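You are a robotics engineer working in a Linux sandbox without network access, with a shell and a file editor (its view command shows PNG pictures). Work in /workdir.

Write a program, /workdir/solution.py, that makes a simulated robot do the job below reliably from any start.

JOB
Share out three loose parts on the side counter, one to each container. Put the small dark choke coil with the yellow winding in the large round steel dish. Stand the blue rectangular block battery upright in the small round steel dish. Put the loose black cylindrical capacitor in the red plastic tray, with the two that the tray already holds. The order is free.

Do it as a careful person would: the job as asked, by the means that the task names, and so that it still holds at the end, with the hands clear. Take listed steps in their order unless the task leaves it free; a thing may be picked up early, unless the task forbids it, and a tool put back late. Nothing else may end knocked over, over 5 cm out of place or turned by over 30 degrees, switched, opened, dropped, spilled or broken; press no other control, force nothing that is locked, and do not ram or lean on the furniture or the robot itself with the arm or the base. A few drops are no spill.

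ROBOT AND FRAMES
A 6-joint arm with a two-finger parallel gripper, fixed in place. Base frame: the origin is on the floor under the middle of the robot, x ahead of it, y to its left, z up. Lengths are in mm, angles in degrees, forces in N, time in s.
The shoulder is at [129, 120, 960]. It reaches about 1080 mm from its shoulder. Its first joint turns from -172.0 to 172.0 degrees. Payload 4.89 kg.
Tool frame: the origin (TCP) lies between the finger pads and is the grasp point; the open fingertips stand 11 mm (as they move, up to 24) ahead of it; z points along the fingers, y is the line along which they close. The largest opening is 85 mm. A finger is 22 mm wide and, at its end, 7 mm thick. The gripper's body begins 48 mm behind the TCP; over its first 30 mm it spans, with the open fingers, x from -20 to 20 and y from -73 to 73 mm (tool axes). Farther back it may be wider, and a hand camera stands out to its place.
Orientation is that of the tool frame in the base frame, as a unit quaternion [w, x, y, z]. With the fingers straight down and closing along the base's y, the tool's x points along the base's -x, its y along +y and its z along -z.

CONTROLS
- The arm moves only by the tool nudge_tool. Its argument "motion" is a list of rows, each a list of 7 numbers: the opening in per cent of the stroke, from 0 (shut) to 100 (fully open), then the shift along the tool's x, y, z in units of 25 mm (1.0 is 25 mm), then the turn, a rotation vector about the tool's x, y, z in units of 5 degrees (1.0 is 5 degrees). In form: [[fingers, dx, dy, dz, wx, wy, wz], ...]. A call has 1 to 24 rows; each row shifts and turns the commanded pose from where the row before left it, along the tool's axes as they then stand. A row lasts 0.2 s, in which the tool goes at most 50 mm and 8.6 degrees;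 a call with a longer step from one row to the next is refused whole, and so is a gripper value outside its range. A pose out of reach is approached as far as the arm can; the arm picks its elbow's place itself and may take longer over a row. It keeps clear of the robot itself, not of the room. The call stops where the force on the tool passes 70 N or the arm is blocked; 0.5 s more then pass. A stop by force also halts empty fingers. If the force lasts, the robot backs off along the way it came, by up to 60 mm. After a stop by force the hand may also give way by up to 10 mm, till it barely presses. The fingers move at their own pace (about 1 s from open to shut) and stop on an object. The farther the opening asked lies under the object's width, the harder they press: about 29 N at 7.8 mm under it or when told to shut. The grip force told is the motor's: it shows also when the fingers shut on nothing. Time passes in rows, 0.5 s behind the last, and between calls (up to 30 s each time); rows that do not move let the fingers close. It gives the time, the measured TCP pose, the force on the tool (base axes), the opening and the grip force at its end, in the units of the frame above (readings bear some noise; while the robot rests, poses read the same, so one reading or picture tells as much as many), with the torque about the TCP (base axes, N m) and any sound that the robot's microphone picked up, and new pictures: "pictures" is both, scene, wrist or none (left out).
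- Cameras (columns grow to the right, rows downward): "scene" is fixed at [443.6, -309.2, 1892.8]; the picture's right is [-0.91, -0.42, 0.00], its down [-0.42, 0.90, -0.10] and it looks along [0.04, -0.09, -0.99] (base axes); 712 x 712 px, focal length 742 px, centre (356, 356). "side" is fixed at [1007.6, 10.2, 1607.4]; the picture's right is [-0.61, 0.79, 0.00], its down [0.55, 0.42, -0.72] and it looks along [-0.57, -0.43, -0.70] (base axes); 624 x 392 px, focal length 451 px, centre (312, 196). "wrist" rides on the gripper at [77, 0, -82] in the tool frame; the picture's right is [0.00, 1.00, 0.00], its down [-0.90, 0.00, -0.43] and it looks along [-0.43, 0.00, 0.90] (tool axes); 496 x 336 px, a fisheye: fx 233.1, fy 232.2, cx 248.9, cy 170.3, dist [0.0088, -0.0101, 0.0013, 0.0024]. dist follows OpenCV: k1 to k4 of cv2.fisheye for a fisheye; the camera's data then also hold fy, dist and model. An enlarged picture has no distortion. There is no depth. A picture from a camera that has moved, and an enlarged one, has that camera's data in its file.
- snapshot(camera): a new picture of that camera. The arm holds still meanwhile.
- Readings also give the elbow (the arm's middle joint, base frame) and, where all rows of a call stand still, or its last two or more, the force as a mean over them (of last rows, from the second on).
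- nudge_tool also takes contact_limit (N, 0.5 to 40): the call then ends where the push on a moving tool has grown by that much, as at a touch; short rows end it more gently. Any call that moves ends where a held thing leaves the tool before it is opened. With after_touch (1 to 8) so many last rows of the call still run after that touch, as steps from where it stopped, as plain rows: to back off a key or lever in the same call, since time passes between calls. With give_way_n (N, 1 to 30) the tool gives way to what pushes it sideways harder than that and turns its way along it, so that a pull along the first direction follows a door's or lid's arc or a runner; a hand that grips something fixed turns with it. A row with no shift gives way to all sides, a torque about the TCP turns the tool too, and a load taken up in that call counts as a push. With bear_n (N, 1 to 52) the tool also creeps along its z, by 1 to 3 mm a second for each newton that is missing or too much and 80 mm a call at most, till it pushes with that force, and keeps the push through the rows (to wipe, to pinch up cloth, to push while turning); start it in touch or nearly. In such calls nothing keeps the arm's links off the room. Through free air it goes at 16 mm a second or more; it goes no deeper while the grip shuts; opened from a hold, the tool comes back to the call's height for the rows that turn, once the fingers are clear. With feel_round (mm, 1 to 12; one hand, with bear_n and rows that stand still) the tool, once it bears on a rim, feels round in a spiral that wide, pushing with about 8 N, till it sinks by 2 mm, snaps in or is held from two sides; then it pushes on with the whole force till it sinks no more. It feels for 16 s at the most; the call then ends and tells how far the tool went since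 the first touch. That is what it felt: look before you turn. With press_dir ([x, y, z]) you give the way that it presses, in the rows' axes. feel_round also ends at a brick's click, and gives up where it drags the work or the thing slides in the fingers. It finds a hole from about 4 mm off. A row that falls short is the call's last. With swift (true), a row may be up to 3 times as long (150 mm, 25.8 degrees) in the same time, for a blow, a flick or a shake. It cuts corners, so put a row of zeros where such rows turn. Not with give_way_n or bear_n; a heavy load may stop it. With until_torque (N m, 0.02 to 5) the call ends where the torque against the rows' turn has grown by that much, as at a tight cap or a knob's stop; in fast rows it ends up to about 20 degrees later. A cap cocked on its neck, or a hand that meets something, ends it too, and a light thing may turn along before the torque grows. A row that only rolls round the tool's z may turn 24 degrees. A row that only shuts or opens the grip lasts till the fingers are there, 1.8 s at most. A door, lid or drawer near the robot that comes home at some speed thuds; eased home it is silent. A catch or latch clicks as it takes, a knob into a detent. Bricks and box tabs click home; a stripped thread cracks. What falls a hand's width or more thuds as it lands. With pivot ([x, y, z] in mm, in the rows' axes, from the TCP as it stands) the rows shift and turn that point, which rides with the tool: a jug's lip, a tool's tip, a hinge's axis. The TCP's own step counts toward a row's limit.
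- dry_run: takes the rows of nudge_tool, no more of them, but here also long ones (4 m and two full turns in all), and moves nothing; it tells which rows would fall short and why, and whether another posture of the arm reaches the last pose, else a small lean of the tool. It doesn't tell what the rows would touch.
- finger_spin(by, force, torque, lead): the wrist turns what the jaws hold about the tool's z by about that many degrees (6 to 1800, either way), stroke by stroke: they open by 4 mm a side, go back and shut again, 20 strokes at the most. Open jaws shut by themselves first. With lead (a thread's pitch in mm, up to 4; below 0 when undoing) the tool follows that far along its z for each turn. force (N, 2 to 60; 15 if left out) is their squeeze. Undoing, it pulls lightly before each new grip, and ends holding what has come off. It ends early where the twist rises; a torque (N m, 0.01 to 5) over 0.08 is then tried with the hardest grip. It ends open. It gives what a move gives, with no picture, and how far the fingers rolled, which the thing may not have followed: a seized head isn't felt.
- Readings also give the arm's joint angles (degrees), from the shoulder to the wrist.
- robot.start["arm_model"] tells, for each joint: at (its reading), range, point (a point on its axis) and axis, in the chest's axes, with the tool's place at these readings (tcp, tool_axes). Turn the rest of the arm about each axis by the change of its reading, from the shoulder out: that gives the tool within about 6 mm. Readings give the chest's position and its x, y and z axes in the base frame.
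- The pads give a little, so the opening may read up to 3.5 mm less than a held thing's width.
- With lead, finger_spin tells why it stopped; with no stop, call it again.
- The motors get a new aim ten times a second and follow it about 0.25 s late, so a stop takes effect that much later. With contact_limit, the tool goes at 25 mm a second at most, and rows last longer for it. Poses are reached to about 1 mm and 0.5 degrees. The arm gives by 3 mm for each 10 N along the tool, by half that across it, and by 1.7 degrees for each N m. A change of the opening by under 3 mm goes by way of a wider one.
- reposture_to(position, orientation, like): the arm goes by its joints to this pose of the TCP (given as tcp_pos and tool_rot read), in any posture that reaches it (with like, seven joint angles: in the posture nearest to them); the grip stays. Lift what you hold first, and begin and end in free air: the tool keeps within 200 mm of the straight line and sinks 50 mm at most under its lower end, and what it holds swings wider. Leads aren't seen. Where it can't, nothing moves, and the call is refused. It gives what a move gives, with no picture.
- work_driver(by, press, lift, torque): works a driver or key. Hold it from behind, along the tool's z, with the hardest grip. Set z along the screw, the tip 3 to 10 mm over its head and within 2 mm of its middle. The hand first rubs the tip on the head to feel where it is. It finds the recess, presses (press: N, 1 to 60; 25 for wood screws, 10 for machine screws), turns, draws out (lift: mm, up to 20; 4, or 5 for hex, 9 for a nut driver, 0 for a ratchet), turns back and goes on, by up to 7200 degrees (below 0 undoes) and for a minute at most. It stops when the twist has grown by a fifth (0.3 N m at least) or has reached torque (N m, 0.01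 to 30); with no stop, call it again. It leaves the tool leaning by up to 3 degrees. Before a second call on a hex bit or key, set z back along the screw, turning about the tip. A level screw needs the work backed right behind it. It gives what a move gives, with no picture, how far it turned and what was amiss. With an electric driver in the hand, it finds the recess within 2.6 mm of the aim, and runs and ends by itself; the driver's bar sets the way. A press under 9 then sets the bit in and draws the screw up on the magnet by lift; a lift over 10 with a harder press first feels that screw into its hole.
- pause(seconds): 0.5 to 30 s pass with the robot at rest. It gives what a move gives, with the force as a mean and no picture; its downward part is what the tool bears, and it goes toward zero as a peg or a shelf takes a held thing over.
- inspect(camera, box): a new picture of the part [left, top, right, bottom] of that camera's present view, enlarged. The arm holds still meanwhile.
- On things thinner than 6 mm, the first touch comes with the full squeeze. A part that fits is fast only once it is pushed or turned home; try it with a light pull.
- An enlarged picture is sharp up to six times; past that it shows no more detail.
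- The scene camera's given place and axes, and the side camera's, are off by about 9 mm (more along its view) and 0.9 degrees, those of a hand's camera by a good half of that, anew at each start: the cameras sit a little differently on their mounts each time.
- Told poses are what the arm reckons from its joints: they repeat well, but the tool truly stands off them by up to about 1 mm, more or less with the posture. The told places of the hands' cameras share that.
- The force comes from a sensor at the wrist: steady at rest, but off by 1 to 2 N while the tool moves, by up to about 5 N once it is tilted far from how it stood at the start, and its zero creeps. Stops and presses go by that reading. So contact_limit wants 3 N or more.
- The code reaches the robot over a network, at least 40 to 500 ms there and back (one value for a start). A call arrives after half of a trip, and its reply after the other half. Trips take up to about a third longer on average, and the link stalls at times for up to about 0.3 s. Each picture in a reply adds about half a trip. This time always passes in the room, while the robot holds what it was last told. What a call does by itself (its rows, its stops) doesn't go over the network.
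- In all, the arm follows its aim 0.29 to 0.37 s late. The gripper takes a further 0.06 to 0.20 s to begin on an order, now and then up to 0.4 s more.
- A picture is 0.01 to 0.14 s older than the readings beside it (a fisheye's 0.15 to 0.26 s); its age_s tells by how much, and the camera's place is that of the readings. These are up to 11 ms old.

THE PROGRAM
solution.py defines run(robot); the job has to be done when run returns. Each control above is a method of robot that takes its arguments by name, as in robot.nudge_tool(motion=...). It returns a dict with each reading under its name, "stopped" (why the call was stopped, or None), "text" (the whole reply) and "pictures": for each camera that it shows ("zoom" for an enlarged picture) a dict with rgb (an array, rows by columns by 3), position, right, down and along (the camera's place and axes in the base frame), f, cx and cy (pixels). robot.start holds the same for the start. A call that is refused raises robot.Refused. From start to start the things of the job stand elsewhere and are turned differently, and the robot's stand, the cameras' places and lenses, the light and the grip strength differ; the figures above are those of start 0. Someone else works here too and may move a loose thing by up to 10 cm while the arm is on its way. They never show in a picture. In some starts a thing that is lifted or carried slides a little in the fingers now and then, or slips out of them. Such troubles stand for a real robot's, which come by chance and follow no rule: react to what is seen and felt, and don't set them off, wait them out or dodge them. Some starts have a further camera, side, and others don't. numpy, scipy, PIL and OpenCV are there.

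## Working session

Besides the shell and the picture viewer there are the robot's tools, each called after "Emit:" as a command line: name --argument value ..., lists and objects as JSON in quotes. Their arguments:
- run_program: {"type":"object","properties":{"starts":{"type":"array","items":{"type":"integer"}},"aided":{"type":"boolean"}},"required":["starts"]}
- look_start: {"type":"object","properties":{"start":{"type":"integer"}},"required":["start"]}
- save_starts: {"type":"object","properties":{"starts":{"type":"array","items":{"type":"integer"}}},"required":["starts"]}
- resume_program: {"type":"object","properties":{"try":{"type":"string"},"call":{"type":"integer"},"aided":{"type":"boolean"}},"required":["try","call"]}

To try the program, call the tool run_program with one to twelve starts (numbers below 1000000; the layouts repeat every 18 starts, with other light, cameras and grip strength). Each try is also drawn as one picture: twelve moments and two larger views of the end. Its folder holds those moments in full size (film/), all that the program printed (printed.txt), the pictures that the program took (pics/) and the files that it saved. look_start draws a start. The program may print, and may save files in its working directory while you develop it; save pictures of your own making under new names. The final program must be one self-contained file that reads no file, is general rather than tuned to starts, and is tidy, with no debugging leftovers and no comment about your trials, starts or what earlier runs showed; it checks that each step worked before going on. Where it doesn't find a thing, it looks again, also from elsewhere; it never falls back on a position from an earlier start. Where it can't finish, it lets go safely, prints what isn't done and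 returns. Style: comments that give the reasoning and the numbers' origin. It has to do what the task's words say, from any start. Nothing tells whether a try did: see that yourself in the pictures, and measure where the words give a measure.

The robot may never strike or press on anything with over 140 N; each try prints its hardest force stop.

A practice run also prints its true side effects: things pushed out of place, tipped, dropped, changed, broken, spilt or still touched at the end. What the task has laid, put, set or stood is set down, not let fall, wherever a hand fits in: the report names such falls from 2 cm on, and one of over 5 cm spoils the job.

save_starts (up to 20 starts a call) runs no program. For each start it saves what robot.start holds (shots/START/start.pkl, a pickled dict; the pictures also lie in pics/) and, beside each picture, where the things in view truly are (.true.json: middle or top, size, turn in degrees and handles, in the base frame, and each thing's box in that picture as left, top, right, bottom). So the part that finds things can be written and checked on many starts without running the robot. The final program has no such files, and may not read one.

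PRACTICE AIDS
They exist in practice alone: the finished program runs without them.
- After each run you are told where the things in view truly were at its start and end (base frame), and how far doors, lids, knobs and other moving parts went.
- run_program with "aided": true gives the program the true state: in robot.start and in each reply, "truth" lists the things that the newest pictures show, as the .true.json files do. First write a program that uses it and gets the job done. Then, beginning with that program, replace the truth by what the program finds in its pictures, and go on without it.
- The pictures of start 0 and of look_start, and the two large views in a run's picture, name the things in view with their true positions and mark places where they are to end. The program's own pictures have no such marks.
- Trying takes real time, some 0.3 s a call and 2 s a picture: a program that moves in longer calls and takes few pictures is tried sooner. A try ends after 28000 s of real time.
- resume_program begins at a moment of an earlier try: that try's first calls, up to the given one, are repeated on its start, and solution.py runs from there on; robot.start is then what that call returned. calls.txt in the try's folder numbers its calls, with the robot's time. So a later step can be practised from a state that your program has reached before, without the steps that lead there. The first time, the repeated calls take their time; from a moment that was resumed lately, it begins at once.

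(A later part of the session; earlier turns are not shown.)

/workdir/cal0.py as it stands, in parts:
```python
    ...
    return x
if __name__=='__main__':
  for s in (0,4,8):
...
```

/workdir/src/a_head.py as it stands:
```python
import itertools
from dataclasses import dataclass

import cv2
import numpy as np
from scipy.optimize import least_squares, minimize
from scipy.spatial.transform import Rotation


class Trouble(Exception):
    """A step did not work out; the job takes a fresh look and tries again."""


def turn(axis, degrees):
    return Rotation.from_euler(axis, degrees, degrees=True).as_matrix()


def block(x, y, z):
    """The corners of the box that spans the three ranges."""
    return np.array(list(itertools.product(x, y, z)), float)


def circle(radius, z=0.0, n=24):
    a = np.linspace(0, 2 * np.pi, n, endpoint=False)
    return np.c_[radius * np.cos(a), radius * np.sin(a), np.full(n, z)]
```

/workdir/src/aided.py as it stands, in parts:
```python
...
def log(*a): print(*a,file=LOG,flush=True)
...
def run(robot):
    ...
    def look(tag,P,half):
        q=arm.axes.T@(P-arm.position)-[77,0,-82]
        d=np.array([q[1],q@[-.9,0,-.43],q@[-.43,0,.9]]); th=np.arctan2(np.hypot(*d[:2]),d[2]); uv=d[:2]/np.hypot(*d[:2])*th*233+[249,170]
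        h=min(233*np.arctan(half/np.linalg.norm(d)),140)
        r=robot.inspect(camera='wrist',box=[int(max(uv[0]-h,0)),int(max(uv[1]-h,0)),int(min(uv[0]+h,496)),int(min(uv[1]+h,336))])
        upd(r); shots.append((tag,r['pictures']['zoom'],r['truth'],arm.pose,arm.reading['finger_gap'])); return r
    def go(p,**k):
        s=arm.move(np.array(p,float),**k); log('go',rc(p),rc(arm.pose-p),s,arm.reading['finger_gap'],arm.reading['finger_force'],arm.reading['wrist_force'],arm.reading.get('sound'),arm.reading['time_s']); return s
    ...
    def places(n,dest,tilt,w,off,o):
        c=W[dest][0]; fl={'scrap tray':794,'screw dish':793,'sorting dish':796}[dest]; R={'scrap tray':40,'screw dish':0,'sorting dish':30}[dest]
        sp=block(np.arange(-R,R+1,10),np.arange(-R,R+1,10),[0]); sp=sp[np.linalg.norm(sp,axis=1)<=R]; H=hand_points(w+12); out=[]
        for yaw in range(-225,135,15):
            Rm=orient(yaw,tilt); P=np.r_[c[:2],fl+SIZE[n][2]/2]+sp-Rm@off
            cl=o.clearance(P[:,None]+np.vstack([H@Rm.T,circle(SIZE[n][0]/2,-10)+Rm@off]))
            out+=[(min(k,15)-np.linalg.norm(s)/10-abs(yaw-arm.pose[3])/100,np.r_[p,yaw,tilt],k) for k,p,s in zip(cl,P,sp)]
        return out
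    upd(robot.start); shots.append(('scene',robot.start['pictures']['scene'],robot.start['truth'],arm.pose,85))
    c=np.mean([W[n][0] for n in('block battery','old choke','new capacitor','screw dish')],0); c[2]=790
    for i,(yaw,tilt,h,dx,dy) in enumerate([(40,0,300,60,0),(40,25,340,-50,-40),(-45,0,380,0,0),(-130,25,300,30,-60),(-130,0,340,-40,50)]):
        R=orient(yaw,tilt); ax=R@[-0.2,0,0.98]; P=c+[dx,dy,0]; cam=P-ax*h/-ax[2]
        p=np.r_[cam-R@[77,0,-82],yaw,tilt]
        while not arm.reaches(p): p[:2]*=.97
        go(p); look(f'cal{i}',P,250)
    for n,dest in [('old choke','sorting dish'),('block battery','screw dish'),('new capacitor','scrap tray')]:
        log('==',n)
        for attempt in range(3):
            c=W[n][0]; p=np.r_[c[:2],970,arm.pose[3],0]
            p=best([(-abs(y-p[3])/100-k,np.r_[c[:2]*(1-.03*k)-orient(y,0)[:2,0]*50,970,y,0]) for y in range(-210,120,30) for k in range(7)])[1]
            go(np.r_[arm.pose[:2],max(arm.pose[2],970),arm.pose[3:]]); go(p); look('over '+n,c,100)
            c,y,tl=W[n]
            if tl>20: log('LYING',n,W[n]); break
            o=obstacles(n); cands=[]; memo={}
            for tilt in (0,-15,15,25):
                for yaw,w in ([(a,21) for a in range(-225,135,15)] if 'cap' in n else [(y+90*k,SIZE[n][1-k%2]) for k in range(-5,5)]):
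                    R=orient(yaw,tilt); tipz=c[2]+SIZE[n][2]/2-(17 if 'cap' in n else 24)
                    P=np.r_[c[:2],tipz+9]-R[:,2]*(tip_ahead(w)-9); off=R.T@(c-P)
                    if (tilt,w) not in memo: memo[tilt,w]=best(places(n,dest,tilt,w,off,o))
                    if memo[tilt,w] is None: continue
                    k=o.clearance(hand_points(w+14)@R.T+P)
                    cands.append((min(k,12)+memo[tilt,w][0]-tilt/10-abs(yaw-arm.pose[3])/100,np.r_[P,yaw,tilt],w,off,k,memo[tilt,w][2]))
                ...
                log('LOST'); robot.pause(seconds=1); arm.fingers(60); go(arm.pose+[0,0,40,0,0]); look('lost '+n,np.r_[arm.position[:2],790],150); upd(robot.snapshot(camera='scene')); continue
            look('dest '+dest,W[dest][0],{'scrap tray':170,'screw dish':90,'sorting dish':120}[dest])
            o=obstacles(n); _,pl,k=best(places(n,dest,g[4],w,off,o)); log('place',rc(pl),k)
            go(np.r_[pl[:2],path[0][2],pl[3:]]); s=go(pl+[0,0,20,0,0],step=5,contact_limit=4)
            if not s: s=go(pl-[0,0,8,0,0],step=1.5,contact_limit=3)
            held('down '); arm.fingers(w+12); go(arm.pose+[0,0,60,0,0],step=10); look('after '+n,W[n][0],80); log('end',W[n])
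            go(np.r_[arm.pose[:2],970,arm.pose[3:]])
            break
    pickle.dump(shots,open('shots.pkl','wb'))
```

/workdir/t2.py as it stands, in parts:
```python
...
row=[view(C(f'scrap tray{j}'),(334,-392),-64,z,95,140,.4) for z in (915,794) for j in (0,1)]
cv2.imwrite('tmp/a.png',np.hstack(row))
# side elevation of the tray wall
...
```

Emit:
run_program --starts '[0,1,13]' --aided true

```text
start 0: the program ran to its end; ended at 143 s after 77 calls; force stops 0; side effects: none; picture: runs/005_start0/film.png
truly, at the start (base frame, mm): old choke middle [823.0, -414.0, 806.0], turned 145.0 degrees; sorting dish middle [696.0, -607.0, 811.0], turned -91.0 degrees; block battery middle [690.0, -367.0, 814.0], turned -158.0 degrees; screw dish top [486.0, -528.0, 794.0], turned 3.0 degrees; new capacitor middle [610.0, -342.0, 805.0], turned 41.0 degrees; scrap tray middle [334.0, -392.0, 852.0], turned -64.0 degrees
truly, at the end (base frame, mm): old choke middle [695.0, -608.0, 820.0], turned 150.0 degrees; sorting dish middle [696.0, -607.0, 811.0], turned -91.0 degrees; block battery middle [486.0, -529.0, 818.0], turned -150.0 degrees; screw dish top [486.0, -528.0, 794.0], turned 3.0 degrees; new capacitor middle [333.0, -421.0, 809.0], turned -35.0 degrees; scrap tray middle [334.0, -392.0, 852.0], turned -64.0 degrees; burst capacitor middle [378.0, -390.0, 803.0], turned -154.0 degrees; burst capacitor middle [352.0, -361.0, 803.0], turned -154.0 degrees; screw dish middle [486.0, -528.0, 800.0], turned 3.0 degrees; old choke middle [658.0, -431.0, 804.0], turned -135.0 degrees; top counter drawer middle [540.0, -301.0, 626.0], slid to 0.0 (shut 0.0, open 290.0)
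truly, parts that move: top counter drawer slides from 0 (shut) to 290 (open) mm: 0 at the start, 0 to 0 on the way, 0 at the end; glue gun trigger turns from 0 (shut) to 12 (open) degrees: -0 at the start, -0 to -0 on the way, -0 at the end; lead drawer slides from 0 (shut) to 290 (open) mm: 250 at the start, 250 to 250 on the way, 250 at the end; middle counter drawer slides from 0 (shut) to 290 (open) mm: 0 at the start, 0 to 0 on the way, 0 at the end

start 1: the program ran to its end; ended at 163 s after 83 calls; force stops 0; side effects: none; picture: runs/005_start1/film.png
truly, at the start (base frame, mm): old choke middle [620.0, -309.0, 806.0], turned -50.0 degrees; sorting dish middle [745.0, -585.0, 811.0], turned 96.0 degrees; block battery middle [653.0, -270.0, 814.0], turned 155.0 degrees; screw dish top [488.0, -513.0, 794.0], turned 62.0 degrees; new capacitor middle [646.0, -347.0, 805.0], turned 41.0 degrees; scrap tray middle [326.0, -354.0, 852.0], turned -60.0 degrees; burst capacitor middle [342.0, -322.0, 803.0], turned -150.0 degrees; burst capacitor middle [370.0, -350.0, 803.0], turned -150.0 degrees; screw dish middle [488.0, -513.0, 800.0], turned 62.0 degrees
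truly, at the end (base frame, mm): old choke middle [745.0, -575.0, 820.0], turned -90.0 degrees; sorting dish middle [745.0, -585.0, 811.0], turned 96.0 degrees; block battery middle [488.0, -514.0, 818.0], turned 150.0 degrees; screw dish top [488.0, -513.0, 794.0], turned 62.0 degrees; new capacitor middle [295.0, -344.0, 809.0], turned 33.0 degrees; scrap tray middle [326.0, -354.0, 852.0], turned -60.0 degrees; burst capacitor middle [342.0, -322.0, 803.0], turned -150.0 degrees; burst capacitor middle [370.0, -350.0, 803.0], turned -150.0 degrees; screw dish middle [488.0, -513.0, 800.0], turned 62.0 degrees; old choke middle [693.0, -396.0, 804.0], turned -135.0 degrees
truly, parts that move: lead drawer slides from 0 (shut) to 290 (open) mm: 250 at the start, 250 to 250 on the way, 250 at the end

start 13: the program ran to its end; ended at 141 s after 77 calls; force stops 0; side effects: none; picture: runs/005_start13/film.png
truly, at the start (base frame, mm): old choke middle [575.0, -414.0, 806.0], turned -53.0 degrees; sorting dish middle [688.0, -487.0, 811.0], turned 135.0 degrees; block battery middle [562.0, -170.0, 814.0], turned 84.0 degrees; screw dish top [456.0, -500.0, 794.0], turned -71.0 degrees; new capacitor middle [369.0, -256.0, 805.0], turned 76.0 degrees; scrap tray middle [272.0, -317.0, 852.0], turned -139.0 degrees
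truly, at the end (base frame, mm): old choke middle [688.0, -486.0, 820.0], turned -60.0 degrees; sorting dish middle [688.0, -487.0, 811.0], turned 135.0 degrees; block battery middle [456.0, -500.0, 818.0], turned 90.0 degrees; screw dish top [456.0, -500.0, 794.0], turned -71.0 degrees; new capacitor middle [241.0, -328.0, 809.0], turned 77.0 degrees; scrap tray middle [272.0, -317.0, 852.0], turned -139.0 degrees; burst capacitor middle [285.0, -360.0, 803.0], turned 131.0 degrees; burst capacitor middle [307.0, -327.0, 803.0], turned 131.0 degrees; screw dish middle [456.0, -500.0, 800.0], turned -71.0 degrees; old choke middle [658.0, -360.0, 804.0], turned -135.0 degrees
truly, parts that move: top counter drawer slides from 0 (shut) to 290 (open) mm: 0 at the start, 0 to 0 on the way, 0 at the end; glue gun trigger turns from 0 (shut) to 12 (open) degrees: -0 at the start, -0 to -0 on the way, -0 at the end; lead drawer slides from 0 (shut) to 290 (open) mm: 250 at the start, 250 to 250 on the way, 250 at the end; middle counter drawer slides from 0 (shut) to 290 (open) mm: 0 at the start, 0 to 0 on the way, 0 at the end
```

```bash
cd /workdir; grep -v "^go.*None 85\|^go.*\] None 4\|moved.*" runs/005_start13/log.txt | cut -c1-170 | tail -32; grep -h "held\|plan\|grip" runs/005_start[01]/log.txt
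```

```text
   held [-0.3, -0.2, 0.7] (84.0, 0) 17.5
go [456.0, -496.1, 897.7, -90.0, -15.0] [0.9, -0.3, -0.1, -0.0, 0.1] None 17.5 25.7 [0.6, 0.5, -0.3] None 79.6
   held [0.2, 0.1, -0.2] (90.0, 0) 17.5
place [456.0, -496.1, 840.7, -90.0, -15.0] 11.651656225113765
go [456.0, -496.1, 897.7, -90.0, -15.0] [-0.1, 0.7, -0.4, 0.0, -0.1] None 17.5 25.4 [0.7, 0.3, -0.2] None 81.5
go [456.0, -496.1, 860.7, -90.0, -15.0] [-0.4, -0.7, 0.6, -0.0, -0.3] None 17.5 25.5 [0.3, -0.2, -0.2] None 84.1
go [456.0, -496.1, 832.7, -90.0, -15.0] [-0.2, -0.6, 9.3, 0.0, -0.2] stopped in row 16: the force on the tool changed by as much as was asked; the commanded pose now lies
   held [0.8, 0.1, 0.1] (90.0, 0) 17.5
go [455.8, -496.7, 902.0, -90.0, -15.1] [0.3, 0.0, 0.0, -0.1, 0.2] None 30.5 0.1 [0.3, 0.5, 0.0] None 92.6
end (array([ 456., -500.,  818.]), 90.0, 0)
go [456.1, -496.7, 970.0, -90.0, -14.9] [-0.3, 0.3, 0.4, 0.1, 0.0] None 30.5 0.0 [0.6, -0.1, -0.7] None 95.0
== new capacitor
go [455.8, -496.4, 970.4, -89.9, -14.9] [0.0, -0.1, 0.0, -0.1, -0.0] None 30.5 0.0 [0.8, 0.2, -0.5] None 96.1
go [369.0, -306.0, 970.0, -90.0, 0.0] [-0.3, -0.4, -1.2, 0.2, -0.1] None 30.5 0.1 [0.1, 0.0, 0.0] None 99.0
plan [369.0, -256.0, 827.1, 45.0, 0.0] 21 12.122090774627395 14.30716823328087
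go [369.0, -256.0, 960.0, 45.0, 0.0] [0.0, -0.1, 1.2, -0.1, 0.1] None 35.5 0.1 [-0.2, 0.4, 0.1] None 106.2
go [369.0, -256.0, 877.1, 45.0, 0.0] [-0.4, -0.3, 0.1, -0.2, 0.2] None 35.5 0.1 [0.2, 0.3, 0.5] None 108.3
go [369.0, -256.0, 827.1, 45.0, 0.0] [0.5, 0.5, -1.1, 0.2, -0.2] None 35.5 0.2 [0.1, 0.1, 0.3] None 111.8
grip None 21.1 26.4
   held [0.7, 1.5, -1.2] (76.0, 0) 21.1
go [369.0, -256.0, 987.1, 45.0, 0.0] [0.1, 0.7, 0.4, 0.2, -0.2] None 21.1 25.5 [0.2, 0.5, -0.5] None 117.6
   held [0.6, 1.0, -0.6] (76.0, 0) 21.1
go [242.0, -327.0, 987.1, 45.0, 0.0] [-0.2, 0.5, 0.6, -0.3, 0.3] None 21.1 25.7 [0.2, 0.6, -0.2] None 120.6
   held [0.8, 0.1, -1.4] (76.0, 1) 21.1
place [242.0, -327.0, 831.1, 45.0, 0.0] 14.30716823328087
go [242.0, -327.0, 987.1, 45.0, 0.0] [0.1, -0.6, -0.1, 0.2, -0.3] None 21.1 26.1 [-0.2, 0.7, -0.2] None 122.7
go [242.0, -327.0, 851.1, 45.0, 0.0] [0.2, -0.3, -1.1, -0.3, 0.1] None 21.1 25.7 [-0.1, 0.8, -0.2] None 130.2
go [242.0, -327.0, 823.1, 45.0, 0.0] [0.0, -1.0, 7.2, 0.2, 0.2] stopped in row 16: the force on the tool changed by as much as was asked; the commanded pose now lies on t
   held [0.6, 0.6, -0.8] (76.0, 1) 21.1
go [242.0, -328.0, 890.3, 45.2, 0.2] [-0.2, 1.0, -0.3, 0.0, -0.1] None 33.1 0.0 [0.0, 0.3, -0.4] None 138.8
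end (array([ 241., -328.,  809.]), 77.0, 0)
go [241.8, -327.0, 970.0, 45.2, 0.1] [0.0, 0.0, 0.0, -0.0, 0.1] None 33.1 0.0 [0.2, 0.7, -0.1] None 141.3
plan [823.0, -414.0, 820.6, -125.0, 0.0] 40 63.81358444124506 15.186300710327293
grip None 40.0 28.6
   held [-0.8, 0.0, 0.0] (145.0, 0) 40.0
   held [-0.8, 0.4, 0.2] (145.0, 0) 40.0
   held [-0.4, 0.2, -0.7] (150.0, 0) 40.0
   held [-1.4, -0.3, -0.1] (150.0, 0) 40.0
plan [693.7, -365.5, 837.7, -158.0, -15.0] 18 29.36082232086977 11.58218995242259
grip None 17.7 28.3
   held [-0.5, 0.5, 0.4] (-158.0, 0) 17.7
   held [-1.1, 0.0, -0.3] (-158.0, 0) 17.7
   held [0.1, -0.1, -0.8] (-150.0, 1) 17.7
   held [-0.8, -0.1, 0.6] (-150.0, 0) 17.7
plan [606.6, -344.0, 826.6, -150.0, 15.0] 21 45.219987602498286 11.21468234313113
grip None 21.7 28.9
   held [-0.3, 0.0, 0.2] (40.0, 0) 21.7
   held [-1.0, 0.0, 0.7] (40.0, 1) 21.7
   held [-0.4, 0.0, -0.1] (-35.0, 0) 21.7
   held [-1.1, 0.3, -0.0] (-35.0, 0) 21.7
plan [620.0, -309.0, 821.2, -50.0, 0.0] 34 0.0 14.512134742826904
grip None 33.5 40.1
   held [0.1, -0.1, -0.1] (-50.0, 0) 33.5
   held [0.4, 0.1, 0.6] (-50.0, 1) 33.5
   held [-0.3, -0.4, -0.1] (-91.0, 1) 33.5
   held [0.4, -0.2, 0.1] (-90.0, 0) 33.5
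plan [649.4, -268.3, 837.7, -25.0, -15.0] 18 30.81688188548216 11.651656225113765
grip None 17.6 39.7
   held [-0.4, -0.0, 0.6] (155.0, 0) 17.6
   held [1.9, -0.4, 7.7] (155.0, 1) 17.6
   held [2.6, -0.1, 8.5] (150.0, 2) 17.6
   held [1.7, 0.6, 7.9] (150.0, 1) 17.6
plan [649.4, -349.0, 826.6, -30.0, 15.0] 21 27.072720424184734 11.798159412057538
plan [731.4, -328.0, 826.6, -30.0, 15.0] 21 25.991924707147408 11.798159412057538
grip None 21.6 39.5
   held [0.3, -0.2, 0.7] (33.0, 0) 21.6
   held [-0.4, 0.6, 1.0] (33.0, 1) 21.6
   held [0.3, 0.7, 0.3] (33.0, 1) 21.6
   held [-0.4, 0.2, 0.7] (33.0, 0) 21.6
```

View /workdir/runs/005_start13/film.png

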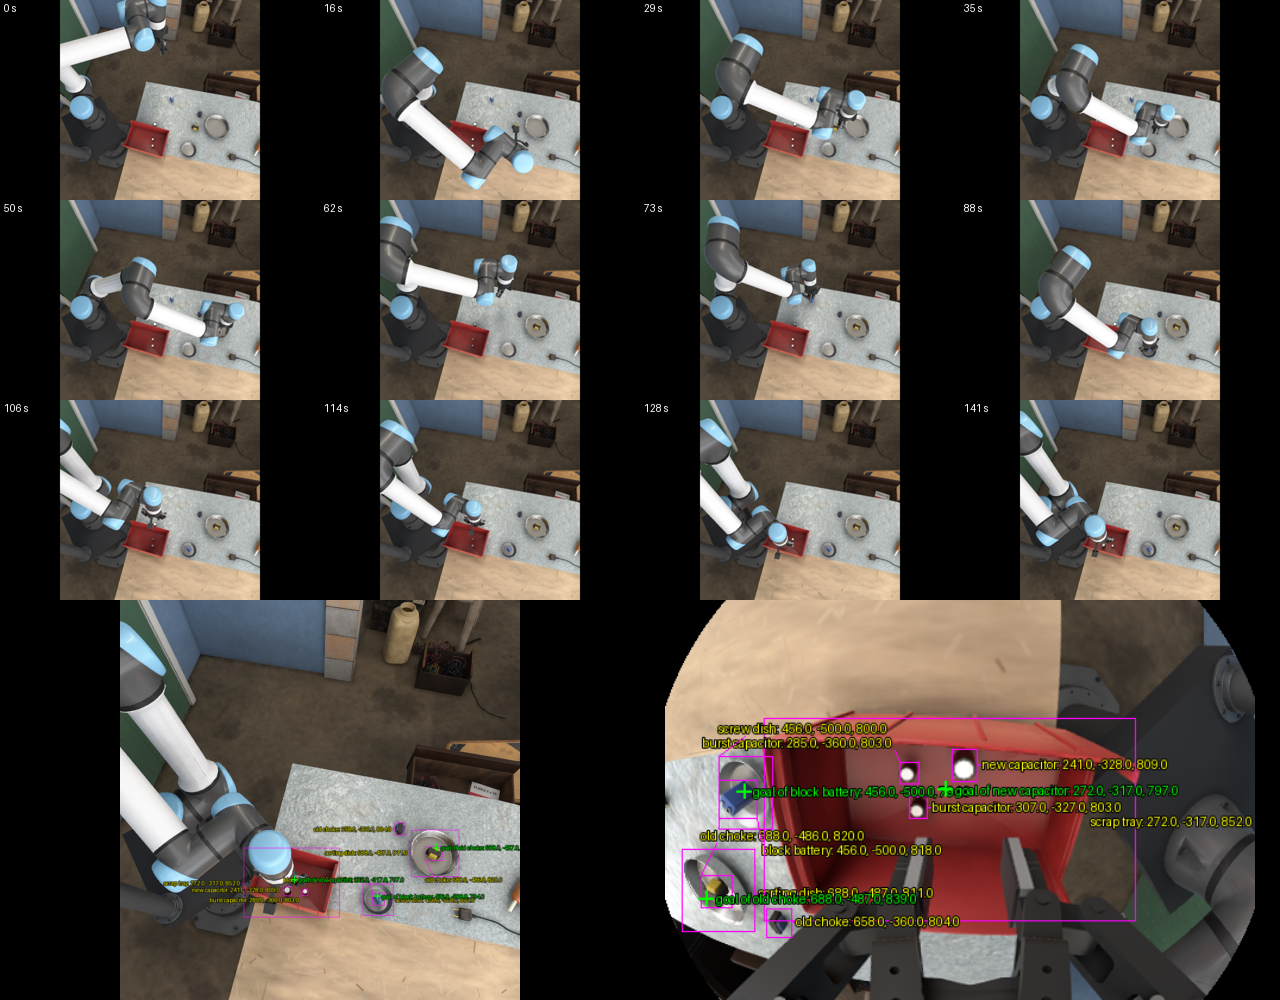

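```bash
cd /workdir; python3 - <<'EOF'
s=open('src/aided.py').read()
s=s.replace("'screw dish':793,'sorting dish':796","'screw dish':794,'sorting dish':804")
s=s.replace("for n,dest in [('old choke','sorting dish'),('block battery','screw dish'),('new capacitor','scrap tray')]:","for n,dest in [('block battery','screw dish'),('new capacitor','scrap tray'),('old choke','sorting dish')]:")
s=s.replace("if tl>20: log('LYING',n,W[n]); break","if tl>20:\n                log('LYING',n,W[n]); look('lying '+n,c,50); break")
s=s.replace("    pickle.dump","    go([480,60,1150,0,0]); r=robot.snapshot(camera='scene'); shots.append(('scene end',r['pictures']['scene'],r['truth'],arm.pose,85))\n    pickle.dump")
open('src/aided.py','w').write(s)
EOF
cat src/a_head.py src/arm0.py src/aided.py > solution.py
```

```text
(no output)
```

Emit:
run_program --starts '[20,21,22,23,24,25,26,27,28,29,30,32]' --aided true

```text
start 20: the program ran to its end; ended at 153 s after 86 calls; force stops 0; side effects: none; picture: runs/006_start20/film.png
truly, at the start (base frame, mm): old choke middle [859.0, -310.0, 806.0], turned 69.0 degrees; sorting dish middle [792.0, -503.0, 811.0], turned -49.0 degrees; block battery middle [655.0, -466.0, 814.0], turned 62.0 degrees; screw dish top [583.0, -580.0, 794.0], turned -174.0 degrees; new capacitor middle [635.0, -89.0, 805.0], turned 33.0 degrees; scrap tray middle [483.0, -169.0, 852.0], turned -159.0 degrees
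truly, at the end (base frame, mm): old choke middle [792.0, -504.0, 820.0], turned 75.0 degrees; sorting dish middle [792.0, -503.0, 811.0], turned -49.0 degrees; block battery middle [583.0, -580.0, 818.0], turned 45.0 degrees; screw dish top [583.0, -580.0, 794.0], turned -174.0 degrees; new capacitor middle [504.0, -139.0, 809.0], turned -12.0 degrees; scrap tray middle [483.0, -169.0, 852.0], turned -159.0 degrees; burst capacitor middle [512.0, -190.0, 803.0], turned 111.0 degrees; burst capacitor middle [481.0, -213.0, 803.0], turned 111.0 degrees
truly, parts that move: lead drawer slides from 0 (shut) to 290 (open) mm: 250 at the start, 250 to 250 on the way, 250 at the end; glue gun trigger turns from 0 (shut) to 12 (open) degrees: -0 at the start, -0 to -0 on the way, -0 at the end

start 21: the program ran to its end; ended at 137 s after 81 calls; force stops 0; side effects: none; picture: runs/006_start21/film.png
truly, at the start (base frame, mm): old choke middle [836.0, -409.0, 806.0], turned 149.0 degrees; sorting dish middle [725.0, -595.0, 811.0], turned -43.0 degrees; block battery middle [774.0, -294.0, 814.0], turned -122.0 degrees; screw dish top [608.0, -458.0, 794.0], turned -71.0 degrees; new capacitor middle [639.0, -174.0, 805.0], turned 116.0 degrees; scrap tray middle [331.0, -392.0, 852.0], turned -105.0 degrees; burst capacitor middle [365.0, -380.0, 803.0], turned 165.0 degrees; burst capacitor middle [365.0, -419.0, 803.0], turned 165.0 degrees; screw dish middle [608.0, -458.0, 800.0], turned -71.0 degrees
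truly, at the end (base frame, mm): old choke middle [726.0, -595.0, 820.0], turned 135.0 degrees; sorting dish middle [725.0, -595.0, 811.0], turned -43.0 degrees; block battery middle [608.0, -457.0, 818.0], turned -90.0 degrees; screw dish top [608.0, -458.0, 794.0], turned -71.0 degrees; new capacitor middle [310.0, -422.0, 809.0], turned -79.0 degrees; scrap tray middle [331.0, -392.0, 852.0], turned -105.0 degrees
truly, parts that move: top counter drawer slides from 0 (shut) to 290 (open) mm: 0 at the start, 0 to 0 on the way, 0 at the end; lead drawer slides from 0 (shut) to 290 (open) mm: 250 at the start, 250 to 250 on the way, 250 at the end; middle counter drawer slides from 0 (shut) to 290 (open) mm: 0 at the start, 0 to 0 on the way, 0 at the end; glue gun trigger turns from 0 (shut) to 12 (open) degrees: -0 at the start, -0 to -0 on the way, -0 at the end

start 22: the program ran to its end; ended at 146 s after 80 calls; force stops 0; side effects: none; picture: runs/006_start22/film.png
truly, at the start (base frame, mm): old choke middle [578.0, -478.0, 806.0], turned 160.0 degrees; sorting dish middle [722.0, -540.0, 811.0], turned -117.0 degrees; block battery middle [477.0, -136.0, 814.0], turned 177.0 degrees; screw dish top [549.0, -281.0, 794.0], turned -154.0 degrees; new capacitor middle [727.0, -253.0, 805.0], turned 94.0 degrees; scrap tray middle [368.0, -349.0, 852.0], turned 36.0 degrees; burst capacitor middle [335.0, -336.0, 803.0], turned -54.0 degrees
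truly, at the end (base frame, mm): old choke middle [722.0, -540.0, 820.0], turned 165.0 degrees; sorting dish middle [722.0, -540.0, 811.0], turned -117.0 degrees; block battery middle [550.0, -281.0, 818.0], turned 180.0 degrees; screw dish top [549.0, -281.0, 794.0], turned -154.0 degrees; new capacitor middle [399.0, -339.0, 809.0], turned 124.0 degrees; scrap tray middle [368.0, -349.0, 852.0], turned 36.0 degrees
truly, parts that move: lead drawer slides from 0 (shut) to 290 (open) mm: 250 at the start, 250 to 250 on the way, 250 at the end; glue gun trigger turns from 0 (shut) to 12 (open) degrees: -0 at the start, -0 to -0 on the way, -0 at the end

start 23: the program ran to its end; ended at 134 s after 81 calls; force stops 0; side effects: none; picture: runs/006_start23/film.png
truly, at the start (base frame, mm): old choke middle [555.0, -285.0, 806.0], turned -12.0 degrees; sorting dish middle [648.0, -588.0, 811.0], turned -135.0 degrees; block battery middle [455.0, -295.0, 814.0], turned -127.0 degrees; screw dish top [543.0, -491.0, 794.0], turned 129.0 degrees; new capacitor middle [611.0, -260.0, 805.0], turned 71.0 degrees; scrap tray middle [279.0, -309.0, 852.0], turned -50.0 degrees
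truly, at the end (base frame, mm): old choke middle [648.0, -588.0, 820.0], turned 0.0 degrees; sorting dish middle [648.0, -588.0, 811.0], turned -135.0 degrees; block battery middle [544.0, -491.0, 818.0], turned -135.0 degrees; screw dish top [543.0, -491.0, 794.0], turned 129.0 degrees; new capacitor middle [289.0, -339.0, 809.0], turned -5.0 degrees; scrap tray middle [279.0, -309.0, 852.0], turned -50.0 degrees
truly, parts that move: top counter drawer slides from 0 (shut) to 290 (open) mm: 0 at the start, 0 to 0 on the way, 0 at the end; middle counter drawer slides from 0 (shut) to 290 (open) mm: 0 at the start, 0 to 0 on the way, 0 at the end; glue gun trigger turns from 0 (shut) to 12 (open) degrees: -0 at the start, -0 to -0 on the way, -0 at the end; lead drawer slides from 0 (shut) to 290 (open) mm: 250 at the start, 250 to 250 on the way, 250 at the end

start 24: the program crashed; ended at 114 s after 60 calls; force stops 0; side effects: new capacitor was dropped, not set down; new capacitor was let fall 13 cm into its place; picture: runs/006_start24/film.png
truly, at the start (base frame, mm): old choke middle [598.0, -380.0, 806.0], turned 54.0 degrees; sorting dish middle [596.0, -552.0, 811.0], turned 50.0 degrees; block battery middle [759.0, -271.0, 814.0], turned 92.0 degrees; screw dish top [498.0, -430.0, 794.0], turned -175.0 degrees; new capacitor middle [622.0, -245.0, 805.0], turned 172.0 degrees; scrap tray middle [455.0, -146.0, 852.0], turned -113.0 degrees
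truly, at the end (base frame, mm): old choke middle [598.0, -380.0, 806.0], turned 54.0 degrees; sorting dish middle [596.0, -552.0, 811.0], turned 50.0 degrees; block battery middle [498.0, -430.0, 818.0], turned 90.0 degrees; screw dish top [498.0, -430.0, 794.0], turned -175.0 degrees; new capacitor middle [519.0, -18.0, 800.0], turned 118.0 degrees; scrap tray middle [455.0, -146.0, 852.0], turned -113.0 degrees; burst capacitor middle [491.0, -139.0, 803.0], turned 157.0 degrees; burst capacitor middle [485.0, -178.0, 803.0], turned 157.0 degrees; old choke middle [693.0, -325.0, 804.0], turned -135.0 degrees; screw dish middle [498.0, -430.0, 800.0], turned -175.0 degrees
truly, parts that move: lead drawer slides from 0 (shut) to 290 (open) mm: 250 at the start, 250 to 250 on the way, 250 at the end
Traceback (most recent call last):
  File "solution.py", line 248, in run
    held('down '); arm.fingers(w+12); go(arm.pose+[0,0,60,0,0],step=10); look('after '+n,W[n][0],80); log('end',W[n])
                                      ~~^^^^^^^^^^^^^^^^^^^^^^^^^^^^^^^
  File "solution.py", line 175, in go
    s=arm.move(np.array(p,float),**k); log('go',rc(p),rc(arm.pose-p),s,arm.reading['finger_gap'],arm.reading['finger_force'],arm.reading['wrist_force'],arm.reading.get('sound'),arm.reading['time_s']); return s
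  File "solution.py", line 147, in move
    return self.send(rows, **options)
           ~~~~~~~~~^^^^^^^^^^^^^^^^^
  File "solution.py", line 130, in send
    self.reading = self.robot.nudge_tool(motion=motion, pictures='none', **options)
                   ~~~~~~~~~~~~~~~~~~~~~^^^^^^^^^^^^^^^^^^^^^^^^^^^^^^^^^^^^^^^^^^^
Refused: row 1 steps farther than a row can; nothing moved

start 25: the program ran to its end; ended at 179 s after 97 calls; force stops 0; side effects: none; picture: runs/006_start25/film.png
truly, at the start (base frame, mm): old choke middle [812.0, -385.0, 806.0], turned -136.0 degrees; sorting dish middle [700.0, -544.0, 811.0], turned -135.0 degrees; block battery middle [757.0, -402.0, 814.0], turned -85.0 degrees; screw dish top [536.0, -484.0, 794.0], turned 14.0 degrees; new capacitor middle [629.0, -290.0, 805.0], turned 33.0 degrees; scrap tray middle [445.0, -216.0, 852.0], turned 8.0 degrees
truly, at the end (base frame, mm): old choke middle [700.0, -544.0, 820.0], turned -135.0 degrees; sorting dish middle [700.0, -544.0, 811.0], turned -135.0 degrees; block battery middle [536.0, -485.0, 818.0], turned -90.0 degrees; screw dish top [536.0, -484.0, 794.0], turned 14.0 degrees; new capacitor middle [476.0, -227.0, 809.0], turned 36.0 degrees; scrap tray middle [445.0, -216.0, 852.0], turned 8.0 degrees; burst capacitor middle [457.0, -173.0, 803.0], turned -82.0 degrees; burst capacitor middle [421.0, -189.0, 803.0], turned -82.0 degrees
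truly, parts that move: glue gun trigger turns from 0 (shut) to 12 (open) degrees: -0 at the start, -0 to -0 on the way, -0 at the end; lead drawer slides from 0 (shut) to 290 (open) mm: 250 at the start, 250 to 250 on the way, 250 at the end

start 26: the program crashed; ended at 102 s after 60 calls; force stops 0; side effects: new capacitor is still touched; picture: runs/006_start26/film.png
truly, at the start (base frame, mm): old choke middle [745.0, -266.0, 806.0], turned 63.0 degrees; sorting dish middle [706.0, -564.0, 811.0], turned -57.0 degrees; block battery middle [637.0, -187.0, 814.0], turned -158.0 degrees; screw dish top [585.0, -440.0, 794.0], turned 0.0 degrees; new capacitor middle [594.0, -205.0, 805.0], turned -54.0 degrees; scrap tray middle [397.0, -315.0, 852.0], turned -116.0 degrees
truly, at the end (base frame, mm): old choke middle [745.0, -266.0, 806.0], turned 63.0 degrees; sorting dish middle [706.0, -564.0, 811.0], turned -57.0 degrees; block battery middle [586.0, -440.0, 818.0], turned 180.0 degrees; screw dish top [585.0, -440.0, 794.0], turned 0.0 degrees; new capacitor middle [449.0, -266.0, 931.0], turned -114.0 degrees; scrap tray middle [397.0, -315.0, 852.0], turned -116.0 degrees; burst capacitor middle [432.0, -310.0, 803.0], turned 154.0 degrees; burst capacitor middle [425.0, -348.0, 803.0], turned 154.0 degrees; old choke middle [658.0, -360.0, 804.0], turned -135.0 degrees; screw dish middle [585.0, -440.0, 800.0], turned 0.0 degrees
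truly, parts that move: glue gun trigger turns from 0 (shut) to 12 (open) degrees: -0 at the start, -0 to -0 on the way, -0 at the end
Traceback (most recent call last):
  File "solution.py", line 248, in run
    held('down '); arm.fingers(w+12); go(arm.pose+[0,0,60,0,0],step=10); look('after '+n,W[n][0],80); log('end',W[n])
                                      ~~^^^^^^^^^^^^^^^^^^^^^^^^^^^^^^^
  File "solution.py", line 175, in go
    s=arm.move(np.array(p,float),**k); log('go',rc(p),rc(arm.pose-p),s,arm.reading['finger_gap'],arm.reading['finger_force'],arm.reading['wrist_force'],arm.reading.get('sound'),arm.reading['time_s']); return s
  File "solution.py", line 147, in move
    return self.send(rows, **options)
           ~~~~~~~~~^^^^^^^^^^^^^^^^^
  File "solution.py", line 130, in send
    self.reading = self.robot.nudge_tool(motion=motion, pictures='none', **options)
                   ~~~~~~~~~~~~~~~~~~~~~^^^^^^^^^^^^^^^^^^^^^^^^^^^^^^^^^^^^^^^^^^^
Refused: row 1 steps farther than a row can; nothing moved

start 27: the program ran to its end; ended at 128 s after 79 calls; force stops 0; side effects: none; picture: runs/006_start27/film.png
truly, at the start (base frame, mm): old choke middle [763.0, -296.0, 806.0], turned -31.0 degrees; sorting dish middle [694.0, -482.0, 811.0], turned -52.0 degrees; block battery middle [596.0, -286.0, 814.0], turned 73.0 degrees; screw dish top [504.0, -462.0, 794.0], turned 51.0 degrees; new capacitor middle [656.0, -229.0, 805.0], turned -124.0 degrees; scrap tray middle [306.0, -320.0, 852.0], turned -83.0 degrees; burst capacitor middle [348.0, -333.0, 803.0], turned -173.0 degrees
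truly, at the end (base frame, mm): old choke middle [694.0, -482.0, 820.0], turned -30.0 degrees; sorting dish middle [694.0, -482.0, 811.0], turned -52.0 degrees; block battery middle [504.0, -463.0, 818.0], turned 90.0 degrees; screw dish top [504.0, -462.0, 794.0], turned 51.0 degrees; new capacitor middle [296.0, -340.0, 809.0], turned 99.0 degrees; scrap tray middle [306.0, -320.0, 852.0], turned -83.0 degrees
truly, parts that move: top counter drawer slides from 0 (shut) to 290 (open) mm: 0 at the start, 0 to 0 on the way, 0 at the end; middle counter drawer slides from 0 (shut) to 290 (open) mm: 0 at the start, 0 to 0 on the way, 0 at the end; lead drawer slides from 0 (shut) to 290 (open) mm: 250 at the start, 250 to 250 on the way, 250 at the end; glue gun trigger turns from 0 (shut) to 12 (open) degrees: -0 at the start, -0 to -0 on the way, -0 at the end

start 28: the program ran to its end; ended at 129 s after 81 calls; force stops 0; side effects: none; picture: runs/006_start28/film.png
truly, at the start (base frame, mm): old choke middle [712.0, -497.0, 806.0], turned -97.0 degrees; sorting dish middle [629.0, -615.0, 811.0], turned -135.0 degrees; block battery middle [697.0, -405.0, 814.0], turned 44.0 degrees; screw dish top [500.0, -508.0, 794.0], turned 17.0 degrees; new capacitor middle [612.0, -233.0, 805.0], turned 5.0 degrees; scrap tray middle [303.0, -365.0, 852.0], turned 19.0 degrees; burst capacitor middle [306.0, -321.0, 803.0], turned -71.0 degrees; old choke middle [658.0, -431.0, 804.0], turned -135.0 degrees; burst capacitor middle [274.0, -343.0, 803.0], turned -71.0 degrees
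truly, at the end (base frame, mm): old choke middle [630.0, -616.0, 820.0], turned -90.0 degrees; sorting dish middle [629.0, -615.0, 811.0], turned -135.0 degrees; block battery middle [499.0, -508.0, 818.0], turned 45.0 degrees; screw dish top [500.0, -508.0, 794.0], turned 17.0 degrees; new capacitor middle [283.0, -395.0, 809.0], turned 170.0 degrees; scrap tray middle [303.0, -365.0, 852.0], turned 19.0 degrees
truly, parts that move: glue gun trigger turns from 0 (shut) to 12 (open) degrees: -0 at the start, -0 to -0 on the way, -0 at the end; lead drawer slides from 0 (shut) to 290 (open) mm: 250 at the start, 250 to 250 on the way, 250 at the end

start 29: the program ran to its end; ended at 140 s after 81 calls; force stops 0; side effects: none; picture: runs/006_start29/film.png
truly, at the start (base frame, mm): old choke middle [772.0, -226.0, 806.0], turned 21.0 degrees; sorting dish middle [794.0, -460.0, 811.0], turned -118.0 degrees; block battery middle [540.0, -50.0, 814.0], turned 8.0 degrees; screw dish top [590.0, -555.0, 794.0], turned -36.0 degrees; new capacitor middle [581.0, -200.0, 805.0], turned -11.0 degrees; scrap tray middle [363.0, -240.0, 852.0], turned 180.0 degrees
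truly, at the end (base frame, mm): old choke middle [793.0, -461.0, 820.0], turned 15.0 degrees; sorting dish middle [794.0, -460.0, 811.0], turned -118.0 degrees; block battery middle [589.0, -556.0, 818.0], turned 45.0 degrees; screw dish top [590.0, -555.0, 794.0], turned -36.0 degrees; new capacitor middle [332.0, -221.0, 809.0], turned 140.0 degrees; scrap tray middle [363.0, -240.0, 852.0], turned 180.0 degrees
truly, parts that move: middle counter drawer slides from 0 (shut) to 290 (open) mm: 0 at the start, 0 to 0 on the way, 0 at the end; glue gun trigger turns from 0 (shut) to 12 (open) degrees: -0 at the start, -0 to -0 on the way, -0 at the end; lead drawer slides from 0 (shut) to 290 (open) mm: 250 at the start, 250 to 250 on the way, 250 at the end

start 30: the program ran to its end; ended at 156 s after 80 calls; force stops 0; side effects: none; picture: runs/006_start30/film.png
truly, at the start (base frame, mm): old choke middle [774.0, -450.0, 806.0], turned -147.0 degrees; sorting dish middle [462.0, -562.0, 811.0], turned 40.0 degrees; block battery middle [695.0, -459.0, 814.0], turned 162.0 degrees; screw dish top [556.0, -344.0, 794.0], turned -137.0 degrees; new capacitor middle [384.0, -394.0, 805.0], turned -149.0 degrees; scrap tray middle [332.0, -276.0, 852.0], turned 132.0 degrees
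truly, at the end (base frame, mm): old choke middle [462.0, -561.0, 820.0], turned -150.0 degrees; sorting dish middle [462.0, -562.0, 811.0], turned 40.0 degrees; block battery middle [555.0, -344.0, 818.0], turned -180.0 degrees; screw dish top [556.0, -344.0, 794.0], turned -137.0 degrees; new capacitor middle [322.0, -246.0, 809.0], turned -150.0 degrees; scrap tray middle [332.0, -276.0, 852.0], turned 132.0 degrees
truly, parts that move: glue gun trigger turns from 0 (shut) to 12 (open) degrees: -0 at the start, -0 to -0 on the way, -0 at the end; lead drawer slides from 0 (shut) to 290 (open) mm: 250 at the start, 250 to 250 on the way, 250 at the end

start 32: the program ran to its end; ended at 173 s after 86 calls; force stops 0; side effects: none; picture: runs/006_start32/film.png
truly, at the start (base frame, mm): old choke middle [632.0, -450.0, 806.0], turned -52.0 degrees; sorting dish middle [745.0, -639.0, 811.0], turned -130.0 degrees; block battery middle [665.0, -276.0, 814.0], turned 2.0 degrees; screw dish top [501.0, -573.0, 794.0], turned 162.0 degrees; new capacitor middle [564.0, -426.0, 805.0], turned -117.0 degrees; scrap tray middle [337.0, -427.0, 852.0], turned 95.0 degrees; burst capacitor middle [309.0, -450.0, 803.0], turned 5.0 degrees; burst capacitor middle [295.0, -413.0, 803.0], turned 5.0 degrees; screw dish middle [501.0, -573.0, 800.0], turned 162.0 degrees
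truly, at the end (base frame, mm): old choke middle [745.0, -639.0, 820.0], turned 0.0 degrees; sorting dish middle [745.0, -639.0, 811.0], turned -130.0 degrees; block battery middle [501.0, -572.0, 818.0], turned 0.0 degrees; screw dish top [501.0, -573.0, 794.0], turned 162.0 degrees; new capacitor middle [348.0, -397.0, 809.0], turned -26.0 degrees; scrap tray middle [337.0, -427.0, 852.0], turned 95.0 degrees
truly, parts that move: top counter drawer slides from 0 (shut) to 290 (open) mm: 0 at the start, 0 to 0 on the way, 0 at the end; middle counter drawer slides from 0 (shut) to 290 (open) mm: 0 at the start, 0 to 0 on the way, 0 at the end; glue gun trigger turns from 0 (shut) to 12 (open) degrees: -0 at the start, -0 to -0 on the way, -0 at the end; lead drawer slides from 0 (shut) to 290 (open) mm: 250 at the start, 250 to 250 on the way, 250 at the end
```

```bash
cd /workdir; for s in 24 26; do echo "--- $s"; sed -n '/== new cap/,$p' runs/006_start$s/log.txt | cut -c1-260 | tail -11; done; python3 - <<'EOF'
import re,glob
for f in sorted(glob.glob('runs/006*/log.txt')):
    out=[]; last=None; held=False
    for l in open(f):
        if l.startswith('=='): out.append(l.split()[-1][:3]); last=None
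        if l.startswith('plan'): out.append('cl%.0f'%float(l.split()[-2]))
        if l.startswith('LOST') or l.startswith('LYING'): out.append(l.strip()[:70])
        m=re.match(r'\s+held (\[.*?\]) \((.*?), (.*?)\)',l)
        if m:
            v=eval(m[1])
            if last is not None and max(abs(a-b) for a,b in zip(v,last))>2.5: out.append(f'slide{v}t{m[3]}')
            last=v
    print(f[14:16],*out)
EOF
```

```text
--- 24
   moved new capacitor [623.0, -245.0, 805.0] [622.0, -246.0, 966.0] 173.0 0
   held [0.4, 1.1, -0.6] (173.0, 0) 20.7
go [425.0, -166.0, 987.1, 60.0, 0.0] [-0.1, -0.5, -0.1, -360.1, 0.1] None 20.7 38.6 [0.2, 0.4, -0.1] None 79.0
   moved new capacitor [622.0, -246.0, 966.0] [424.0, -169.0, 965.0] 23.0 0
   held [2.6, -0.4, -0.1] (23.0, 0) 20.7
place [425.0, -166.0, 831.1, 60.0, 0.0] 11.984498977661133
go [425.0, -166.0, 987.1, 60.0, 0.0] [1.3, 2.0, 0.2, -288.0, 0.3] None 20.7 38.6 [0.0, 0.1, 0.1] None 84.8
go [425.0, -166.0, 851.1, 60.0, 0.0] [3.0, 4.0, 135.1, -287.5, -0.1] None 20.7 38.6 [0.0, 0.3, 0.0] None 86.7
go [425.0, -166.0, 823.1, 60.0, 0.0] [61.2, 124.6, 123.9, -252.6, -12.4] None 20.7 39.0 [1.1, 0.9, 0.0] None 112.2
   moved new capacitor [424.0, -169.0, 965.0] [482.0, -49.0, 926.0] 129.0 24
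   held [2.5, 0.5, 0.5] (129.0, 24) 20.7
--- 26
   moved new capacitor [594.0, -205.0, 805.0] [593.0, -205.0, 965.0] -54.0 0
   held [0.2, 0.6, 0.3] (-54.0, 0) 22.1
go [367.0, -335.0, 987.1, 60.0, 0.0] [0.5, -1.5, -1.0, -359.7, -0.3] None 20.8 38.9 [0.0, 0.2, 0.1] None 73.8
   moved new capacitor [593.0, -205.0, 965.0] [367.0, -337.0, 965.0] 167.0 0
   held [0.8, 0.3, -1.0] (167.0, 0) 20.8
place [367.0, -335.0, 831.1, 60.0, 0.0] 14.181398391723633
go [367.0, -335.0, 987.1, 60.0, 0.0] [3.6, 0.2, -0.2, -308.7, 0.1] None 20.8 39.1 [-0.2, 0.2, -0.5] None 78.8
go [367.0, -335.0, 851.1, 60.0, 0.0] [5.5, 0.9, 134.7, -308.2, 0.1] None 20.8 38.6 [-0.4, 0.3, 0.1] None 80.5
go [367.0, -335.0, 823.1, 60.0, 0.0] [93.1, 74.0, 131.7, -282.4, -9.0] None 20.8 38.2 [-0.1, -0.2, 0.2] None 101.0
   moved new capacitor [367.0, -337.0, 965.0] [453.0, -264.0, 934.0] -115.0 20
   held [0.3, 0.2, 0.1] (-115.0, 20) 20.8
20 bat cl25 cap cl40 cho cl85 cl45
21 bat cl72 cap cl193 cho cl39
22 bat cl74 cap cl67 cho cl25
23 bat cl9 cap cl27 cho cl60
24 bat cl38 cap cl12
25 bat cl6 slide[0.7, 0.1, 4.9]t3 cap cl41 slide[-1.2, 0.5, 160.7]t0 LOST cl40 slide[0.6, 0.6, -0.4]t0 cho cl28 slide[1.1, -0.0, 4.9]t1
26 bat cl22 cap cl51
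27 bat cl43 slide[0.3, 0.1, 3.4]t1 cap cl51 cho cl32 slide[1.3, -0.0, 4.0]t2
28 bat cl16 cap cl133 cho cl26
29 bat cl96 slide[0.2, 0.3, 3.3]t1 cap cl87 cho cl65 slide[1.8, -0.3, 4.7]t0
30 bat cl33 cap cl8 cho cl99
32 bat cl112 cap cl31 cho cl23 cl24
```

```bash
cd /workdir; sed -n '/== new cap/,/== old/p' runs/006_start25/log.txt | cut -c1-330 | sed -n 8,32p; cat > sheet.py <<'EOF'
import pickle,cv2,numpy as np,sys
def sheet(items,path,cols=6,s=320):
    ims=[]
    for tag,rgb in items:
        k=s/max(rgb.shape[:2]); im=np.zeros((s,s,3),np.uint8); r=cv2.resize(rgb[...,::-1],None,fx=k,fy=k,interpolation=cv2.INTER_AREA)[:s,:s]; im[:r.shape[0],:r.shape[1]]=r
        cv2.putText(im,tag,(3,14),0,.45,(0,255,255),1); ims.append(im)
    ims+=[np.zeros((s,s,3),np.uint8)]*(-len(ims)%cols)
    cv2.imwrite(path,np.vstack([np.hstack(ims[i:i+cols]) for i in range(0,len(ims),cols)]))
if __name__=='__main__':
    S=pickle.load(open(sys.argv[1]+'/shots.pkl','rb'))
    sheet([(t[0],t[1]['rgb']) for t in S],'tmp/a.png',7,260)
EOF
python3 sheet.py runs/006_start25
```

```text
grip None 21.2 43.6
   held [-0.5, 0.8, -0.4] (32.0, 0) 21.2
go [629.0, -290.0, 987.1, -180.0, 0.0] [-0.9, 0.5, 0.7, 0.1, 0.3] None 0.0 15.7 [-0.7, 0.5, 0.1] None 78.9
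   held [-1.2, 0.5, 160.7] (35.0, 0) 0.0
   held [-1.2, 0.5, 160.7] (35.0, 0) 0.0
LOST
go [628.1, -289.5, 1027.7, -180.2, 0.2] [0.0, 0.1, -0.5, 0.0, 0.1] None 60.1 0.1 [-0.9, -0.6, 0.3] None 85.9
go [628.1, -289.4, 1027.2, -180.2, 0.3] [0.0, -0.1, -0.2, -0.0, -0.1] None 60.1 0.0 [-0.3, -0.6, 0.6] None 88.0
go [578.0, -290.0, 970.0, -180.0, 0.0] [-0.2, -0.4, 0.1, -0.2, 0.3] None 60.1 0.1 [-0.7, -0.3, 0.8] None 90.2
plan [628.0, -290.0, 827.1, -180.0, 0.0] 21 40.0 12.0
go [628.0, -290.0, 960.0, -180.0, 0.0] [0.1, 0.5, -0.7, 0.1, -0.3] None 34.8 0.1 [-0.5, -0.4, 0.4] None 94.0
go [628.0, -290.0, 877.1, -180.0, 0.0] [0.7, -0.1, 0.9, 0.1, -0.2] None 34.8 0.1 [-0.5, -0.2, 0.5] None 96.2
go [628.0, -290.0, 827.1, -180.0, 0.0] [-0.7, -0.4, -0.2, 0.1, 0.2] None 34.8 0.1 [-0.7, 0.4, 0.6] None 99.8
grip None 20.8 44.3
   held [0.6, 0.6, -0.4] (36.0, 0) 20.8
go [628.0, -290.0, 987.1, -180.0, 0.0] [-0.5, -0.1, 0.3, 0.1, 0.2] None 20.8 43.9 [-0.7, -0.3, 0.1] None 105.8
   moved new capacitor [628.0, -291.0, 805.0] [628.0, -290.0, 965.0] 36.0 0
   held [0.4, -0.1, 0.3] (36.0, 0) 20.8
go [475.0, -226.0, 987.1, -180.0, 0.0] [0.4, 0.4, -0.0, 0.1, -0.2] None 20.8 43.5 [0.2, -0.4, 0.4] None 109.2
   moved new capacitor [628.0, -290.0, 965.0] [476.0, -226.0, 966.0] 36.0 0
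   held [0.7, 0.4, -1.0] (36.0, 0) 20.8
place [475.0, -226.0, 831.1, -180.0, 0.0] 12.0
go [475.0, -226.0, 987.1, -180.0, 0.0] [0.5, -0.6, 0.2, -0.3, -0.2] None 20.8 44.1 [-0.4, -0.4, -0.1] None 111.7
go [475.0, -226.0, 851.1, -180.0, 0.0] [0.4, -0.8, -0.5, 0.1, 0.2] None 20.8 43.7 [-0.3, 0.1, 1.2] None 119.2
go [475.0, -226.0, 823.1, -180.0, 0.0] [0.7, -1.0, 7.7, 0.1, 0.2] stopped in row 16: the force on the tool changed by as much as was asked; the commanded pose now lies on the row's line, as far along as the tool got 20.8 44.1 [-0.2, -0.4, 1.2] None 123.3
```

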